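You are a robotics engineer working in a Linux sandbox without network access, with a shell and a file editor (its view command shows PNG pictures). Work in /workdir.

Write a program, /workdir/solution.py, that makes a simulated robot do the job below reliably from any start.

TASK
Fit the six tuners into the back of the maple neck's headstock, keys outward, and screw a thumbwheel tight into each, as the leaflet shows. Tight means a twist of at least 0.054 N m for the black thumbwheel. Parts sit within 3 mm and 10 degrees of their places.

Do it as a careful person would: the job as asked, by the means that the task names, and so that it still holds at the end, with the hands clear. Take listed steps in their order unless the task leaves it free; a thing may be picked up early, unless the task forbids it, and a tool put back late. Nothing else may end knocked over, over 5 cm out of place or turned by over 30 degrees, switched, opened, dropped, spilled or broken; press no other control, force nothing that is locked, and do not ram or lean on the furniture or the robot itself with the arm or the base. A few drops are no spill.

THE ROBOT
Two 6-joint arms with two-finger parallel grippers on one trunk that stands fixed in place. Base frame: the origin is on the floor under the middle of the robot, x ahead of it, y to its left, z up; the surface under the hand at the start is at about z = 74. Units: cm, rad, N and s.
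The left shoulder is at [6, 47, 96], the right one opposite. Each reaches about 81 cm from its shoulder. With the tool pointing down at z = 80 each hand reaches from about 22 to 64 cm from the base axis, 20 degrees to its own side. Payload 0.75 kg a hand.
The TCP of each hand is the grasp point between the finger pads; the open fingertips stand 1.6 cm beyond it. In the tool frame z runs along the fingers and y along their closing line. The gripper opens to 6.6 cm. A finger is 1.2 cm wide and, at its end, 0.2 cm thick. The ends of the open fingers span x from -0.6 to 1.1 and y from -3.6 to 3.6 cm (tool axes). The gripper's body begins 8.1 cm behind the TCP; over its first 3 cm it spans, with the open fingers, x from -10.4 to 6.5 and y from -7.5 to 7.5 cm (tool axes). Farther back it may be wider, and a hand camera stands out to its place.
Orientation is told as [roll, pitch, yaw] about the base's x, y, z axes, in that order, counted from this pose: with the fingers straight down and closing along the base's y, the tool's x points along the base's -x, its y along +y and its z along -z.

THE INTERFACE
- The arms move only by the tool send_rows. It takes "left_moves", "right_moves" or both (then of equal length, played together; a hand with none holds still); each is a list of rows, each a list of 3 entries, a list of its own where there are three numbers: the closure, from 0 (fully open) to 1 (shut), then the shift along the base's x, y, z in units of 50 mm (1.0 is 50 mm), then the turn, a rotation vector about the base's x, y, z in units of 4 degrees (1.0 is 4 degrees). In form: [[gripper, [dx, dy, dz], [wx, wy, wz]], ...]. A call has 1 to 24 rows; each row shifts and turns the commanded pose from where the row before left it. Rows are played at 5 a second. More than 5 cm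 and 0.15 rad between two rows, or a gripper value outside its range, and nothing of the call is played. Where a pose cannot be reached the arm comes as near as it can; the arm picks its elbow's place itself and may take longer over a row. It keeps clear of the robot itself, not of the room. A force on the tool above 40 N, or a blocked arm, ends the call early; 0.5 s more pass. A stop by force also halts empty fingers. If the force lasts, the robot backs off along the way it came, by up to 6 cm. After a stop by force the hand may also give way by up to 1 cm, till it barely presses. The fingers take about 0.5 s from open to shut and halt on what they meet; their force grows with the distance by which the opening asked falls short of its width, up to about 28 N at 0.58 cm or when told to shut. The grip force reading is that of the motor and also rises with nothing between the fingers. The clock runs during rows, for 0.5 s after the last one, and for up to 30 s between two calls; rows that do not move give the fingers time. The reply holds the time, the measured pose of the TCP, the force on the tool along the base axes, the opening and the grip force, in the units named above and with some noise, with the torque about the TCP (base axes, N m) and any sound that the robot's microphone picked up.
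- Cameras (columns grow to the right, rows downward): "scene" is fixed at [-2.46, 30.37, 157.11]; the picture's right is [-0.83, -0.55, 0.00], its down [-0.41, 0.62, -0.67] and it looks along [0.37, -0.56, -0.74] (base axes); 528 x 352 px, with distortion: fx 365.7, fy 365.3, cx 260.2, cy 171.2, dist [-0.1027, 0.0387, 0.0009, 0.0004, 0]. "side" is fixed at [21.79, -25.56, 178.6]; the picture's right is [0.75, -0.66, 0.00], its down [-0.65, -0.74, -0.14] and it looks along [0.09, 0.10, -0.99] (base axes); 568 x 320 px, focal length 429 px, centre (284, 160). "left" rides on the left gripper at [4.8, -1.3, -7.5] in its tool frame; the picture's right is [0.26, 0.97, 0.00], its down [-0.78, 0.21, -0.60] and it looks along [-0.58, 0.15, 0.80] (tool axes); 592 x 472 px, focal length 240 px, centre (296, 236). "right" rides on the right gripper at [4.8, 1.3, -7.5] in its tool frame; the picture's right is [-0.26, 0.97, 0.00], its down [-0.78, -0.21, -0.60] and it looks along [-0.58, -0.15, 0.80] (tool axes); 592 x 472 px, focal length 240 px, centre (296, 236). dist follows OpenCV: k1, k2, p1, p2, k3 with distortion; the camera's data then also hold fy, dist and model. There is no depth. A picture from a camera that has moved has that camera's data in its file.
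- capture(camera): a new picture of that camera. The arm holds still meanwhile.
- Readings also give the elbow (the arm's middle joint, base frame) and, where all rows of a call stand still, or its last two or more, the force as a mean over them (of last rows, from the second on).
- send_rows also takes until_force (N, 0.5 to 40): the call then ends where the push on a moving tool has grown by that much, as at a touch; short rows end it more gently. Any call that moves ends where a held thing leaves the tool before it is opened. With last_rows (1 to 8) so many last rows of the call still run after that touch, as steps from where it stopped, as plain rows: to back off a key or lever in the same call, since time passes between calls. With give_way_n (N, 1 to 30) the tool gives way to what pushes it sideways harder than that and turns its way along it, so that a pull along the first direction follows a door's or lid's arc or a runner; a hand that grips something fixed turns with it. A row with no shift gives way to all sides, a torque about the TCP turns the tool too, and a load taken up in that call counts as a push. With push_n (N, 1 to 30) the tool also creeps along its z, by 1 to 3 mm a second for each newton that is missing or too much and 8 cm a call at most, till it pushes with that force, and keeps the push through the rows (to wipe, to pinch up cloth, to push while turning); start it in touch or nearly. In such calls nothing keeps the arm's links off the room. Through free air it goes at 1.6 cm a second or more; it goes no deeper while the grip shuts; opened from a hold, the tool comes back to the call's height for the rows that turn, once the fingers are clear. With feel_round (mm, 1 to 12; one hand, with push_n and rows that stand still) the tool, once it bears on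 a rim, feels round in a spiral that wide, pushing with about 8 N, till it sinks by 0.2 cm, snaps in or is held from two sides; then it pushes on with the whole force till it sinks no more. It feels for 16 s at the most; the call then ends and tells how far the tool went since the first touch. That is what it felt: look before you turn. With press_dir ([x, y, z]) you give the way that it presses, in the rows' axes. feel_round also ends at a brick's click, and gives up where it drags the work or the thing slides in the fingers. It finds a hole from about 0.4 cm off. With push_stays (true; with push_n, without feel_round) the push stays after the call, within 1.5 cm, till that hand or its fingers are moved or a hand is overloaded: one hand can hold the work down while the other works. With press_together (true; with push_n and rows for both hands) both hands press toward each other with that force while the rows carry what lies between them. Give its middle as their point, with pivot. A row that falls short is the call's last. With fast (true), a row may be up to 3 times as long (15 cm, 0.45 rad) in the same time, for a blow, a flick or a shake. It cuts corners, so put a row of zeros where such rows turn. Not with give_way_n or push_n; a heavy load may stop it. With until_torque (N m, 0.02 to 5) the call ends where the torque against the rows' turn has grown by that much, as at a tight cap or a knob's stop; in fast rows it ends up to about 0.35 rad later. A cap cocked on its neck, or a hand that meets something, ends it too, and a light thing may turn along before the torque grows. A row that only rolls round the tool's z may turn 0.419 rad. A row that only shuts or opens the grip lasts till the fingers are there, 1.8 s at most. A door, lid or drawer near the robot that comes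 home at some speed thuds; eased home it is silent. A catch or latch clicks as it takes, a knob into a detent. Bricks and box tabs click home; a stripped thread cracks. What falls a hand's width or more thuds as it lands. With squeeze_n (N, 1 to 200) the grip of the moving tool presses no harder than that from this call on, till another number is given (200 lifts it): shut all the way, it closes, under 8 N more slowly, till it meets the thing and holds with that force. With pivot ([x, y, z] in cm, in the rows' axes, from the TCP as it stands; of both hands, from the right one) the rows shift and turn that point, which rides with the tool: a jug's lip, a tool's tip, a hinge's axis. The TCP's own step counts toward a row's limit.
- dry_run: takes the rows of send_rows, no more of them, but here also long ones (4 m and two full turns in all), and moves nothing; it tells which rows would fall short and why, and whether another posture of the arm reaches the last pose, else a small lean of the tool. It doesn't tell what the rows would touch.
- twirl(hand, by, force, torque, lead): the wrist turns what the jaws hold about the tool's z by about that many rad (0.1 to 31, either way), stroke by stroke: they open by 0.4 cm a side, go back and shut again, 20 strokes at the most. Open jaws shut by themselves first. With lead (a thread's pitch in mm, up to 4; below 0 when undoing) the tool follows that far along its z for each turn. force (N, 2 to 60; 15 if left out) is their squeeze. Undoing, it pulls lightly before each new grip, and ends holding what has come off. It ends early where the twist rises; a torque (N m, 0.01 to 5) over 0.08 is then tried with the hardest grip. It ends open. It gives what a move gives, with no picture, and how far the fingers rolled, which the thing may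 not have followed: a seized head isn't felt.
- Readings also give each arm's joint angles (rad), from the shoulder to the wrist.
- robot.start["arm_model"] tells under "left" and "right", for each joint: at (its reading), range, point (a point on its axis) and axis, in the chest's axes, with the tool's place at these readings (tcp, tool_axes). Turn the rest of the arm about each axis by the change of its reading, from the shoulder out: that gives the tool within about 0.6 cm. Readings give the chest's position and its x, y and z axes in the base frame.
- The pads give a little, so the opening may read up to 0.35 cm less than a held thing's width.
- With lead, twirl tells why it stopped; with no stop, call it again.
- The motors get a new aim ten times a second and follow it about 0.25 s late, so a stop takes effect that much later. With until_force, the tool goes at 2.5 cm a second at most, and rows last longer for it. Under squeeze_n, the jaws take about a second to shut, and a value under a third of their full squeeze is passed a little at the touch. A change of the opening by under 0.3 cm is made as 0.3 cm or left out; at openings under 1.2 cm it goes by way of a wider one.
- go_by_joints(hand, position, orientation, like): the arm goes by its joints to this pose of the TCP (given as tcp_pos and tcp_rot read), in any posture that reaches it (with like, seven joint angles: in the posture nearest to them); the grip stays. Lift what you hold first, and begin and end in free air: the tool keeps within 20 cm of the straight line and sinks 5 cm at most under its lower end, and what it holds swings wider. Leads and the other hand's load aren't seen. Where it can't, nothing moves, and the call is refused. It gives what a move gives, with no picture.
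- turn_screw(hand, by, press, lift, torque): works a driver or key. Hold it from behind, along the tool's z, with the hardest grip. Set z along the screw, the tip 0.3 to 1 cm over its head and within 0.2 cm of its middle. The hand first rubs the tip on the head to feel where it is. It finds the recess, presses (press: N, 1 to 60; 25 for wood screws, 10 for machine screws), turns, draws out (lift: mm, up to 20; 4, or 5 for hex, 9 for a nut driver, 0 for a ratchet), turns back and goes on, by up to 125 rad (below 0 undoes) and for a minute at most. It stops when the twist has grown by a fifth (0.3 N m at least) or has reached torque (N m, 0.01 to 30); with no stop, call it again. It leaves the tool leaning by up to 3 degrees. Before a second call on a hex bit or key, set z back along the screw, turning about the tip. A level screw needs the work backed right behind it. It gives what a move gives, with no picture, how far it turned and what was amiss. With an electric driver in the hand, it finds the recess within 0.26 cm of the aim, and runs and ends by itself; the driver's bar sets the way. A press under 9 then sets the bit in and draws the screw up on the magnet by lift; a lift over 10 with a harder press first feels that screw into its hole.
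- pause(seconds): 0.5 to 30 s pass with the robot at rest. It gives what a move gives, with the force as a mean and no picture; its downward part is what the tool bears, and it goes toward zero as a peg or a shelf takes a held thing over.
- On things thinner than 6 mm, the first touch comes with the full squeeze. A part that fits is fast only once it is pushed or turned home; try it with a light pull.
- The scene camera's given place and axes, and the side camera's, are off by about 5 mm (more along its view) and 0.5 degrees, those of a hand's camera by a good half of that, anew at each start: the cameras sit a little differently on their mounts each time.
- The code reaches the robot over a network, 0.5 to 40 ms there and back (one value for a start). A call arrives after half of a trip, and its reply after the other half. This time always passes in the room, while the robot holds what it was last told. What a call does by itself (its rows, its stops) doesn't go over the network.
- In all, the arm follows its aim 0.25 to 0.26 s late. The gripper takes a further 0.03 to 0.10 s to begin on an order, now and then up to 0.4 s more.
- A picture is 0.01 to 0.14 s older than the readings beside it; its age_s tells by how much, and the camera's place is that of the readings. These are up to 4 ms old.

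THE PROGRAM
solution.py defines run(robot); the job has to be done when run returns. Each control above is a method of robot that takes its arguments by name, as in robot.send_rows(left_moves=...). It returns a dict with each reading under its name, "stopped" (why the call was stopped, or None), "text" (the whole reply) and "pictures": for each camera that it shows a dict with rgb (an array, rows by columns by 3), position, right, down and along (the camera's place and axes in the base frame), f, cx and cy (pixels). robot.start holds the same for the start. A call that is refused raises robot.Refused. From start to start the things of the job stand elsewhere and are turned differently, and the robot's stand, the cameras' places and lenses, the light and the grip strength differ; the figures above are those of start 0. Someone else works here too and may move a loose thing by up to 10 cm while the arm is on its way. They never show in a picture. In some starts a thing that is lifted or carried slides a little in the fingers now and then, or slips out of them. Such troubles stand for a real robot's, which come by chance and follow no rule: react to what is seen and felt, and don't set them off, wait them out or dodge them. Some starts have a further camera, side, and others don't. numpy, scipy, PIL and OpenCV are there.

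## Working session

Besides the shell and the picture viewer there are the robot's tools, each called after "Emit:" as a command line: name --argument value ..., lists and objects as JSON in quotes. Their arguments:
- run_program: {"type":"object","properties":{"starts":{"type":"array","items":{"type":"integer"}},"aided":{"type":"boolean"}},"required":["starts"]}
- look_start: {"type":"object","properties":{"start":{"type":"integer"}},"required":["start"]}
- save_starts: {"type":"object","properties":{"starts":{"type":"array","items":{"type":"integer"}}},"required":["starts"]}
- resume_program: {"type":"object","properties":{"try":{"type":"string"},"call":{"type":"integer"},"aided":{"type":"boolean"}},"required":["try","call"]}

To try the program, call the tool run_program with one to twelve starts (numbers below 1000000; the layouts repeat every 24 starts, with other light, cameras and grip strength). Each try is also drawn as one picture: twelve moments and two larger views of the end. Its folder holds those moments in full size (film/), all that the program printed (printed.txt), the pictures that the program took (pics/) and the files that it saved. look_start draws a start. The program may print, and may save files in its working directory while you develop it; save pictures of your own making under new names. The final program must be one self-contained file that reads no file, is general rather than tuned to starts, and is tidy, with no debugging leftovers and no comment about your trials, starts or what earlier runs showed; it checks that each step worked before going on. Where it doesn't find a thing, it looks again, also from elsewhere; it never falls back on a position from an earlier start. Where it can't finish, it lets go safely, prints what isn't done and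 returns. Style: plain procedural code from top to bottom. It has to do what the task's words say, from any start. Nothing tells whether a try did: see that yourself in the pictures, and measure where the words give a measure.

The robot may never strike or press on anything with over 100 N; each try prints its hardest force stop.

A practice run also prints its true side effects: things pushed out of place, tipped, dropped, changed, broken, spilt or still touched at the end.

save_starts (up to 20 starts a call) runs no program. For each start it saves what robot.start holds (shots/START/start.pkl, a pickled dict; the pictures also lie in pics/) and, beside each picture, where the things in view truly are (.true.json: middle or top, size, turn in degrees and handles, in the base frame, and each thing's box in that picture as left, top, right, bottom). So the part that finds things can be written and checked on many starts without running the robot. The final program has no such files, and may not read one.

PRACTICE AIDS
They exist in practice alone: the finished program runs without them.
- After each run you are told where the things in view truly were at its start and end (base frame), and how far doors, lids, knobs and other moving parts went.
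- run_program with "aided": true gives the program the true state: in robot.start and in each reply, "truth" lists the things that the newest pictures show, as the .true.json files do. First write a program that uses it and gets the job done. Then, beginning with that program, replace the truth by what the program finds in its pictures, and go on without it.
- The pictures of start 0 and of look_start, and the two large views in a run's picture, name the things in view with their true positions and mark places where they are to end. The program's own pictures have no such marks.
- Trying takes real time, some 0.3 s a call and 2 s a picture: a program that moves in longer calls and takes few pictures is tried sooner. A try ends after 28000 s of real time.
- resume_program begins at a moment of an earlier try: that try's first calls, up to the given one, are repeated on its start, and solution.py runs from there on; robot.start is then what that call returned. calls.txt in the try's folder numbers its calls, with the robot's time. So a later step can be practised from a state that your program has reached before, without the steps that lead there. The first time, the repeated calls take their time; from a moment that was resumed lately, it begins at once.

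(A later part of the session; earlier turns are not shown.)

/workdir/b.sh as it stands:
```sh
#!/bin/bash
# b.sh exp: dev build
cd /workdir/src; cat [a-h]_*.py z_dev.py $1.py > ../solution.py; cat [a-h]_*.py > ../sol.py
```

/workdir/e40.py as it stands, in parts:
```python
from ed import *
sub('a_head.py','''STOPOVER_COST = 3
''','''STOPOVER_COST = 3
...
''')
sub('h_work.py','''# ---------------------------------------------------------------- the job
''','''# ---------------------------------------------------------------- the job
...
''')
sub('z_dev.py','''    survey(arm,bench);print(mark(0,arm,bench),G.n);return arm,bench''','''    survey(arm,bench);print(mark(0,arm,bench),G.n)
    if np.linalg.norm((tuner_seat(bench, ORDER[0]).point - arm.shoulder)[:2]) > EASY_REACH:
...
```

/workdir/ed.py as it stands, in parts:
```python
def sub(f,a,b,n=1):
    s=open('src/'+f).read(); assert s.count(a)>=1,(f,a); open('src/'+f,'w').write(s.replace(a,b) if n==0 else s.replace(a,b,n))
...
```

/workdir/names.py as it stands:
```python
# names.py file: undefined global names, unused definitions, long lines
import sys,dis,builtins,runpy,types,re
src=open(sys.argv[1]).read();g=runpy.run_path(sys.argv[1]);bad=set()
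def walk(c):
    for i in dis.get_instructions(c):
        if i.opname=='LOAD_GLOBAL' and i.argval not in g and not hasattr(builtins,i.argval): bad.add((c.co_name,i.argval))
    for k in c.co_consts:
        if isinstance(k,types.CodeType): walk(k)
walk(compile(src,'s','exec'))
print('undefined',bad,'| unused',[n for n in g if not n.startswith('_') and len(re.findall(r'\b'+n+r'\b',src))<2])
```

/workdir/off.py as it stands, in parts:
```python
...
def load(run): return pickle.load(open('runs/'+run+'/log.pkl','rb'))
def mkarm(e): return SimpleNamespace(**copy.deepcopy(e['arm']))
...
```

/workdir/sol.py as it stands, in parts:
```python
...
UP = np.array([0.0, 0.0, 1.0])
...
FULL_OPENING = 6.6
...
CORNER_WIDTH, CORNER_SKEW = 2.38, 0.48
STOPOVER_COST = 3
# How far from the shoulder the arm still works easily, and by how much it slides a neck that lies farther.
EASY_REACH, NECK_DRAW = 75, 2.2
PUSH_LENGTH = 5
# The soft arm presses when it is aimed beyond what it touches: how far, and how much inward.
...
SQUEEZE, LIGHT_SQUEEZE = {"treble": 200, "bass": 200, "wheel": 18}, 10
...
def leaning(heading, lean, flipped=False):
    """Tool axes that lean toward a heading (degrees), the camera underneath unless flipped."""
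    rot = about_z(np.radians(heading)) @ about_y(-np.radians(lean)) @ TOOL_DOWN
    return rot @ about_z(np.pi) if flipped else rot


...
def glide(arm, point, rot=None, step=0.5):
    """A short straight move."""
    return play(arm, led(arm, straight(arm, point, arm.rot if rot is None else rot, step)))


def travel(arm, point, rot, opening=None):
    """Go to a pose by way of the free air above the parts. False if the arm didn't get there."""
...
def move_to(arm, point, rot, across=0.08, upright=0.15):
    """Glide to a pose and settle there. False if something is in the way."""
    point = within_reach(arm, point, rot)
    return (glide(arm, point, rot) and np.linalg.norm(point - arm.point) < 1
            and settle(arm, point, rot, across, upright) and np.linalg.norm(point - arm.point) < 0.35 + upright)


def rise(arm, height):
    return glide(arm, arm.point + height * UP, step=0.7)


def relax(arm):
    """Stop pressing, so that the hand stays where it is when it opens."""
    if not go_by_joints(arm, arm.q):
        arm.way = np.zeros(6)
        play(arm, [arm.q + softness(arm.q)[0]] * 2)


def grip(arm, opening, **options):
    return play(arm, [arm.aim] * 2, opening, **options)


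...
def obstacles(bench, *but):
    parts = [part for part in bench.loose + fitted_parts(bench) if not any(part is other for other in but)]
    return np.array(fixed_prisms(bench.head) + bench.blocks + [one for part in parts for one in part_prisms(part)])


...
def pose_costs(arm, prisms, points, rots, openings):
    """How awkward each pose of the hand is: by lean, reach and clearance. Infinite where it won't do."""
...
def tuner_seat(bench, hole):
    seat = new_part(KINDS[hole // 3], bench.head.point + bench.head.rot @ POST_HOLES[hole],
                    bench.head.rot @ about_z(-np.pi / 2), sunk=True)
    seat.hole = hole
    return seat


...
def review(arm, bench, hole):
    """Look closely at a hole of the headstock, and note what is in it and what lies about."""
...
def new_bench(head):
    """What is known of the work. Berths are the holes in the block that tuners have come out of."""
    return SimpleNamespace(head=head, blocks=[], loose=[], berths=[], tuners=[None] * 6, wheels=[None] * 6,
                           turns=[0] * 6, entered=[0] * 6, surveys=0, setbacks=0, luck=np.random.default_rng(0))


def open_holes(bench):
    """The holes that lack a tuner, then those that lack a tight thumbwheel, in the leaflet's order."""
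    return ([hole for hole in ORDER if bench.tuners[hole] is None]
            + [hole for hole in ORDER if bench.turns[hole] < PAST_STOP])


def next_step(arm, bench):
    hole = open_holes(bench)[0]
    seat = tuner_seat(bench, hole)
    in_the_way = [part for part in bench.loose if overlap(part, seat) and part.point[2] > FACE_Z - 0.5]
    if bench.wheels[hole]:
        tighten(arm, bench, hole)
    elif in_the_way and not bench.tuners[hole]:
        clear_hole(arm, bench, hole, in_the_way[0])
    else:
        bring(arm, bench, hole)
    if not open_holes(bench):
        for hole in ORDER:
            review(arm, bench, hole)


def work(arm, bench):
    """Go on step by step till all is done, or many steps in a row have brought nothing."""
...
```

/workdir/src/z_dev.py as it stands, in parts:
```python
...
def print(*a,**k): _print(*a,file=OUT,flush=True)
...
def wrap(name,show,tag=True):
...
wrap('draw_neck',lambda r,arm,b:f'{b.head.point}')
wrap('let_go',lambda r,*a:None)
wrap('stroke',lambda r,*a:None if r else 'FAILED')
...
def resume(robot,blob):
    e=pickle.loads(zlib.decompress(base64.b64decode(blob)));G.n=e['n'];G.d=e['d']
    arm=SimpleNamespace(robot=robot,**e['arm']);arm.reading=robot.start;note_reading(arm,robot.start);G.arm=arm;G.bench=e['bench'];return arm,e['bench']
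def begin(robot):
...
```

```bash
cd /workdir && for r in 061_start338 061_start295; do tail -n 8 runs/$r/out.txt; python3 - <<E
from off import *
L=load('$r');prev=None
for e in L:
    if e['kind']=='go' and e['n']>42:
        A=mkarm(e);print(e['n'],e['tag'][:6],A.point.round(2),'o',A.opening,'f',e['rd']['right_contact_force'],[t['centre'] for t in e['truth'] if 'neck' in t['name']],e['text'])
E
done
```

```text
     w[ 56.22 -27.88  74.79] y-1 t1 s0.75 |true[-0.15  0.    0.01] y-82 t0
     w[ 57.49 -12.67  74.74] y0 t0 s0.75 |true[-0.02 -0.    0.06] y64 t0
     w[ 41.98 -11.29  74.77] y1 t0 s0.68 |true[-0.01  0.02  0.03] y92 t0
MARK 000000 turns[0 0 0 0 0 0] 42
!! 48 draw_neck 82.6 ['stopped in row 7 (right hand): the force on the tool passed its limit at 40 N (the readings are from after the stop); the commanded pose is now the measured one']
[57 95s c3] review: 2 head[64.48 -4.75] true[] n=12 None
[57 95s c3] draw_neck: [64.48 -4.75 78.6 ]
MARK 000000 turns[0 0 0 0 0 0] 57
43 draw_n [ 64.64 -36.7   80.38] o 6.6 f [0.7, 0.3, -0.2] [[64.3, -29.2, 77.6]] []
44 draw_n [ 64.67 -36.72  79.35] o 6.6 f [9.3, 0.1, 0.5] [[64.3, -29.2, 77.6]] []
45 draw_n [ 64.54 -36.69  77.04] o 6.6 f [-22.1, -0.9, 0.9] [[64.3, -29.2, 77.6]] []
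46 draw_n [ 64.64 -36.69  77.12] o 4.9 f [3.2, 0.4, 0.6] [[64.2, -29.2, 77.6]] []
47 draw_n [ 64.61 -36.81  77.13] o 4.9 f [0.3, 10.5, -6.7] [[64.2, -29.3, 77.6]] []
48 draw_n [ 64.62 -36.83  77.18] o 4.9 f [-19.8, 0.4, -0.6] [[64.2, -29.3, 77.6]] ['stopped in row 7 (right hand): the force on the tool passed its limit at 40 N (the readings are from after the stop); the commanded pose is now the measured one']
50 draw_n [ 64.67 -36.82  77.3 ] o 6.6 f [-20.4, -0.7, -0.9] [[64.2, -29.3, 77.6]] []
51 draw_n [ 64.75 -36.89  81.08] o 6.6 f [-1.9, 0.1, -0.1] [[64.2, -29.3, 77.6]] []
52 review [ 65.03 -10.71  87.97] o 6.6 f [17.0, 4.4, -0.7] [[64.2, -29.3, 77.6]] []
54 review [65.82 -3.   83.76] o 6.6 f [-5.9, -4.3, -1.0] [[64.2, -29.3, 77.6]] []
56 review [57.49 -1.3  87.57] o 6.6 f [-3.8, -5.2, -3.0] [] []
     w[ 55.78 -18.72  74.76] y-1 t1 s0.93 |true[ 0.01 -0.07  0.04] y17 t0
     w[ 49.78 -39.21  74.79] y0 t1 s0.91 |true[ 0.   -0.07  0.01] y-148 t0
     w[ 56.94 -25.62  74.79] y2 t1 s0.87 |true[ 0.04 -0.07  0.01] y150 t0
     w*[ 51.45 -34.06  75.52] y-1 t2 s0.81 |true[ 0.03 -0.02 -0.02] y13 t6
MARK 000000 turns[0 0 0 0 0 0] 44
[62 105s c2] review: 2 head[64.07 -5.27] true[] n=12 None
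[62 105s c3] draw_neck: [64.07 -5.27 78.6 ]
MARK 000000 turns[0 0 0 0 0 0] 62
43 survey [ 50.28 -47.41  91.3 ] o 6.6 f [-9.8, -0.2, -4.9] [[64.3, -29.2, 77.6]] []
45 draw_n [ 64.25 -37.32  80.53] o 6.6 f [-2.6, -0.7, -0.1] [[64.3, -29.2, 77.6]] []
46 draw_n [ 64.29 -37.33  79.42] o 6.6 f [17.7, 0.1, -0.7] [[64.3, -29.2, 77.6]] []
47 draw_n [ 64.05 -37.23  76.76] o 6.6 f [17.5, 0.3, -1.1] [[64.3, -29.2, 77.6]] []
48 draw_n [ 64.03 -37.28  76.52] o 4.9 f [27.7, -0.1, 0.4] [[64.2, -29.3, 77.6]] []
49 draw_n [ 64.01 -37.45  76.58] o 4.91 f [11.9, 10.8, -0.2] [[64.2, -29.4, 77.6]] []
50 draw_n [ 64.   -37.46  76.57] o 4.91 f [-3.4, 12.2, -1.3] [[64.2, -29.4, 77.6]] []
51 draw_n [ 63.99 -37.49  76.58] o 4.92 f [-13.3, 13.7, -1.1] [[64.2, -29.4, 77.6]] []
52 draw_n [ 63.97 -37.71  76.72] o 4.94 f [-18.0, 14.3, -1.0] [[64.2, -29.4, 77.6]] []
53 draw_n [ 63.99 -37.99  76.81] o 4.94 f [-14.9, 15.6, -5.4] [[64.2, -29.4, 77.6]] []
55 draw_n [ 64.01 -37.99  76.81] o 6.6 f [7.3, 0.1, -1.7] [[64.2, -29.3, 77.6]] []
56 draw_n [ 64.02 -38.1   80.44] o 6.6 f [-18.2, -0.2, -2.4] [[64.2, -29.3, 77.6]] []
57 review [ 64.86 -11.52  88.03] o 6.6 f [-18.3, -6.1, -1.6] [[64.2, -29.3, 77.6]] []
59 review [65.32 -4.18 83.32] o 6.6 f [7.3, 5.0, -0.5] [[64.2, -29.3, 77.6]] []
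61 review [58.44 -2.31 86.3 ] o 6.6 f [4.6, 5.5, -1.5] [] []
```

```bash
cd /workdir && cp src_v11/z_dev.py src/z_dev.py && cp src_v11/a_head.py src/a_head.py && cp src_v11/h_work.py src/h_work.py && cat > e41.py <<'E'
from ed import *
sub('a_head.py','''STOPOVER_COST = 3
''','''STOPOVER_COST = 3
# How far from the shoulder the arm still works easily, and how far the neck may creep out beyond that.
EASY_REACH, MOST_CREEP = 76, 0.45
''')
sub('h_work.py','''def next_step(arm, bench):
''','''def slide_back(arm, bench, hole):
    """If the neck has crept along its cradle and taken a hole out of easy reach, slide it back by its shaft."""
    along = bench.head.rot[:, 1]
    crept = (bench.head.point - bench.rest) @ along
    if crept < MOST_CREEP or np.linalg.norm((tuner_seat(bench, hole).point - arm.shoulder)[:2]) < EASY_REACH:
        return
    poses = [(bench.head.point - distance * along - 1.7 * UP, bench.head.rot @ leaning(90, lean, flipped))
             for distance in range(24, 33, 2) for lean in range(0, 46, 5) for flipped in (False, True)]
    costs = pose_costs(arm, obstacles(bench), *map(np.array, zip(*poses)), np.full(len(poses), FULL_OPENING))
    point, rot = poses[costs.argmin()]
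    if np.isfinite(costs.min()) and travel(arm, point + 3.5 * UP, rot, FULL_OPENING):
        if move_to(arm, point + 2.5 * UP, rot, 0.2, 0.4) and move_to(arm, point, rot, 0.3, 0.3):
            grip(arm, 0, squeeze_n=LIGHT_SQUEEZE)
            relax(arm)
            goal = arm.point - crept * along
            for beyond in (0.5, 1, 1.5, 2):
                if (arm.point - goal) @ along < 0.1 or not glide(arm, goal - beyond * along, arm.rot):
                    break
            relax(arm)
            grip(arm, FULL_OPENING)
        rise(arm, 3.5)
    review(arm, bench, hole)


def next_step(arm, bench):
    slide_back(arm, bench, open_holes(bench)[0])
''')
sub('h_work.py','''    """What is known of the work. Berths are the holes in the block that tuners have come out of."""
    return SimpleNamespace(head=head, blocks=[], loose=[], berths=[], tuners=[None] * 6, wheels=[None] * 6,
                           turns=[0] * 6, entered=[0] * 6, surveys=0, setbacks=0, luck=np.random.default_rng(0))
''','''    """What is known of the work. Berths are the holes in the block that tuners have come out of."""
    return SimpleNamespace(head=head, rest=head.point.copy(), blocks=[], loose=[], berths=[],
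                           tuners=[None] * 6, wheels=[None] * 6, turns=[0] * 6, entered=[0] * 6,
                           surveys=0, setbacks=0, luck=np.random.default_rng(0))
''')
sub('z_dev.py',"wrap('let_go'","wrap('slide_back',lambda r,arm,b,h:None)\nwrap('let_go'")
sub('z_dev.py',"G.bench=e['bench'];return","G.bench=e['bench'];vars(G.bench).setdefault('rest',np.r_[np.array([64.3,-5.0])+G.d[:2],78.6]);return")
E
python3 e41.py && cat src/x16.py && python3 rs.py 060_start338 1142 x16 && python3 names.py sol.py; grep -n "find_headstock" runs/060_start338/out.txt; awk 'length>120' sol.py
```

```text
def run(robot):
    robot=Proxy(robot)
    try:
        arm,bench=resume(robot,BLOB);hole=open_holes(bench)[0];review(arm,bench,hole)
        for _ in range(14):
            next_step(arm,bench);bench.setbacks+=1
            if bench.turns[hole]>=PAST_STOP: break
    finally: dump()
undefined set() | unused ['run']
1:[18 23s c2] find_headstock: [64.57 -4.68 78.6 ] yaw 0.0 d[0.27 0.32 0.  ] err[ -5.17   8.51 -16.68  27.2    0.04  25.09]
```

Emit:
resume_program --try "060_start338" --call 1142 --aided true

```text
start 338: the program ran to its end; ended at 2713 s after 473 calls; force stops 2, the hardest at 40 N; side effects: none; picture: runs/062_start338/film.png
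truly, at the start (base frame, cm): treble side tuner middle [37.0, -1.8, 75.3], turned 97.0 degrees; treble side tuner middle [54.9, 0.3, 76.6], turned -80.0 degrees; treble side tuner middle [55.9, -5.1, 76.6], turned -80.0 degrees; bass side tuner middle [46.7, 4.5, 76.6], turned -80.0 degrees; bass side tuner middle [47.7, -0.9, 76.6], turned -80.0 degrees; bass side tuner middle [47.1, -15.2, 75.3], turned 164.0 degrees; black thumbwheel middle [41.7, -11.6, 74.8], turned 92.0 degrees; black thumbwheel middle [54.4, -40.1, 74.8], turned -78.0 degrees; black thumbwheel middle [54.5, -20.4, 74.8], turned -138.0 degrees; black thumbwheel middle [57.2, -13.0, 74.8], turned 64.0 degrees; black thumbwheel middle [39.4, -37.4, 74.8], turned 108.0 degrees; black thumbwheel middle [55.8, -28.2, 74.8], turned -82.0 degrees; thumbwheel block middle [48.3, -27.0, 74.8], turned -90.0 degrees; tuner block middle [51.3, -0.5, 75.6], turned -80.0 degrees; red tape gun middle [55.6, 19.4, 76.9], turned 2.0 degrees; maple guitar neck middle [64.3, -29.2, 77.6], turned -90.0 degrees
truly, at the end (base frame, cm): treble side tuner middle [68.3, -8.4, 78.0], turned -89.0 degrees; treble side tuner middle [68.3, -4.4, 78.0], turned -88.0 degrees; treble side tuner middle [68.3, -0.5, 78.0], turned -93.0 degrees; bass side tuner middle [60.0, -4.5, 78.0], turned -90.0 degrees; bass side tuner middle [59.9, -0.5, 78.0], turned -88.0 degrees; bass side tuner middle [60.0, -8.5, 78.0], turned -90.0 degrees; black thumbwheel middle [66.8, -0.9, 80.0], turned 138.0 degrees; black thumbwheel middle [54.4, -40.1, 74.8], turned -78.0 degrees; black thumbwheel middle [54.5, -20.4, 74.8], turned -138.0 degrees; black thumbwheel middle [57.2, -13.0, 74.8], turned 64.0 degrees; black thumbwheel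 middle [39.4, -37.4, 74.8], turned 108.0 degrees; black thumbwheel middle [55.8, -28.2, 74.8], turned -82.0 degrees; tuner leaflet middle [82.2, -19.9, 87.3], turned -92.0 degrees; tuner block middle [51.3, -0.7, 75.6], turned -81.0 degrees; maple guitar neck middle [64.2, -29.1, 77.6], turned -90.0 degrees; thumbwheel block middle [48.3, -27.0, 74.8], turned -90.0 degrees
truly, parts that move: brown carton back bottom flap turns from 90 (shut) to 0 (open) degrees: 0 at the start, 0 to 0 on the way, 0 at the end; brown carton right wall turns from 90 (shut) to 0 (open) degrees: 2 at the start, 2 to 2 on the way, 2 at the end; brown carton back wall turns from 90 (shut) to 0 (open) degrees: 178 at the start, 178 to 178 on the way, 178 at the end
```

```bash
cd /workdir && cat runs/062_start338/out.txt | cut -c1-220; python3 - <<E
from off import *
L=load('062_start338');prev=None
for e in L:
    if e['kind']=='go' and e['tag'].startswith('slide'):
        A=mkarm(e);print(e['n'],e['tag'][:6],A.point.round(2),'o',A.opening,'f',e['rd']['right_contact_force'],[t['centre'] for t in e['truth'] if 'neck' in t['name']],e['text'])
E
```

```text
[1148 1954s c2] review: 2 head[64.65 -3.95] true[] n=6 t*[67.44  0.16 78.52] y-95 t4 s0.50 |true[-0.05 -0.07  0.05] y-94 t0
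        w*[67.42  0.13 79.89] y-0 t1 s0.64 |true[-0.05 -0.01  0.11] y136 t0
[1164 1983s c2] review: 2 head[64.54 -4.69] true[] n=6 t*[67.31 -0.67 78.54] y-91 t3 s0.50 |true[-0.1  -0.11  0.02] y-92 t0
        w*[67.26 -0.69 79.89] y0 t0 s0.64 |true[0.01 0.01 0.11] y138 t0
[1164 1983s c0] plan_strokes: l60 [47.1 27.1]
     w[1173] grip_wheel True dz 0.07 open 1.77
     w[1180] grip_wheel True dz 0.19 open 1.77
     w[1193] grip_wheel True dz -0.00 open 1.79
     w[1200] grip_wheel True dz 0.04 open 1.77
     w[1249] grip_wheel True dz -0.02 open 1.77
     w[1258] grip_wheel True dz 0.04 open 1.77
     w[1264] grip_wheel True dz -0.03 open 1.79
     w[1271] grip_wheel True dz -0.08 open 1.77
     w[1277] grip_wheel True dz -0.09 open 1.77
     w[1289] grip_wheel True dz 0.12 open 1.77
     w[1297] grip_wheel True dz 0.13 open 1.77
     w[1320] grip_wheel True dz 0.06 open 1.79
     w[1341] grip_wheel True dz -0.00 open 1.79
     w[1351] grip_wheel True dz -0.12 open 1.77
     w[1370] grip_wheel True dz -0.05 open 1.77
[1379 2333s c1] review: 2 head[64.39 -4.68] true[array([64.47, -4.78])] n=6 t*[67.13 -0.68 78.54] y-92 t2 s0.50 |true[-0.05 -0.05  0.01] y-94 t0
        w*[67.09 -0.68 79.93] y0 t0 s0.63 |true[-0.01  0.    0.07] y137 t0
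[1379 2333s c4] next_step: MARK 112111 turns[0.  0.  2.4 0.  0.  0. ]
[1379 2333s c0] plan_strokes: l60 [47.17 27.17]
     w[1392] grip_wheel True dz 0.06 open 1.77
[1403 2372s c0] stroke: FAILED
[1409 2382s c1] review: 2 head[64.39 -4.68] true[array([64.57, -4.78])] n=6 t*[67.22 -0.69 78.52] y-92 t2 s0.53 |true[-0.02 -0.04  0.04] y-94 t0
        w*[67.17 -0.69 79.94] y-0 t1 s0.69 |true[0.   0.01 0.06] y137 t0
[1409 2382s c1] next_step: MARK 112111 turns[0.  0.  2.5 0.  0.  0. ]
[1409 2382s c0] plan_strokes: l60 [47.17 27.17]
     w[1413] grip_wheel True dz -0.04 open 1.77
     w[1425] grip_wheel True dz -0.01 open 1.79
     w[1444] grip_wheel True dz 0.01 open 1.77
     w[1453] grip_wheel True dz -0.01 open 1.79
     w[1461] grip_wheel True dz -0.08 open 1.77
     w[1480] grip_wheel True dz -0.05 open 1.79
     w[1486] grip_wheel True dz 0.01 open 1.77
     w[1498] grip_wheel False dz 0.38 open 1.77
[1501 2534s c0] stroke: FAILED
[1507 2544s c1] review: 2 head[64.44 -4.57] true[array([64.47, -4.68])] n=6 t*[67.26 -0.55 78.61] y-91 t2 s0.51 |true[-0.04 -0.02 -0.03] y-92 t0
        w*[67.2  -0.58 80.01] y-0 t0 s0.65 |true[-0.03 -0.   -0.01] y138 t0
[1507 2544s c2] next_step: MARK 112111 turns[0.  0.  3.1 0.  0.  0. ]
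[1507 2544s c0] plan_strokes: l60 [47.21 27.21]
     w[1517] grip_wheel True dz 0.05 open 1.77
     w[1539] grip_wheel True dz -0.03 open 1.79
     w[1548] grip_wheel True dz 0.04 open 1.77
     w[1564] grip_wheel True dz 0.11 open 1.77
     w[1580] grip_wheel True dz -0.07 open 1.77
[1615 2712s c1] review: 2 head[64.44 -4.57] true[array([64.47, -4.58])] n=6 t*[67.22 -0.47 78.52] y-90 t2 s0.48 |true[-0.11 -0.13  0.04] y-93 t0
        w*[67.12 -0.51 79.94] y0 t1 s0.66 |true[-0.05 -0.07  0.06] y138 t0
[1615 2712s c2] next_step: MARK 113111 turns[0.  0.  3.7 0.  0.  0. ]
1149 slide_ [ 64.61 -36.03  80.4 ] o 6.58 f [23.7, 1.7, -0.9] [[64.3, -28.5, 77.6]] []
1150 slide_ [ 64.77 -36.02  79.36] o 6.58 f [-18.4, -0.3, -1.5] [[64.3, -28.5, 77.6]] []
1151 slide_ [ 64.64 -36.06  77.01] o 6.58 f [-4.1, -0.6, -0.1] [[64.3, -28.5, 77.6]] []
1152 slide_ [ 64.71 -36.06  77.09] o 4.9 f [2.5, 0.7, -0.8] [[64.3, -28.5, 77.6]] []
1154 slide_ [ 64.66 -36.47  77.1 ] o 4.9 f [16.9, 4.1, 0.0] [[64.3, -28.9, 77.6]] []
1155 slide_ [ 64.63 -36.98  77.13] o 4.92 f [15.5, 3.2, 1.8] [[64.2, -29.3, 77.6]] []
1157 slide_ [ 64.64 -37.07  77.13] o 6.6 f [-4.5, 0.4, -2.0] [[64.2, -29.3, 77.6]] []
1158 slide_ [ 64.66 -37.15  80.82] o 6.6 f [-7.6, -0.1, -2.3] [[64.2, -29.3, 77.6]] []
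```

```bash
cd /workdir && ./b.sh x3 && cp -r src src_v12 && cp sol.py solution.py && python3 names.py solution.py && awk 'length>120' solution.py | wc -l && grep -n "open(\|pickle\|truth\|print(" solution.py; wc -l solution.py
```

```text
undefined set() | unused ['run']
0
1837:            print(f"Not done: no tuner in the {place}.")
1839:            print(f"Not done: no tight thumbwheel in the {place}.")
1847:        print("Not done: the headstock was not found.")
1853 solution.py
```

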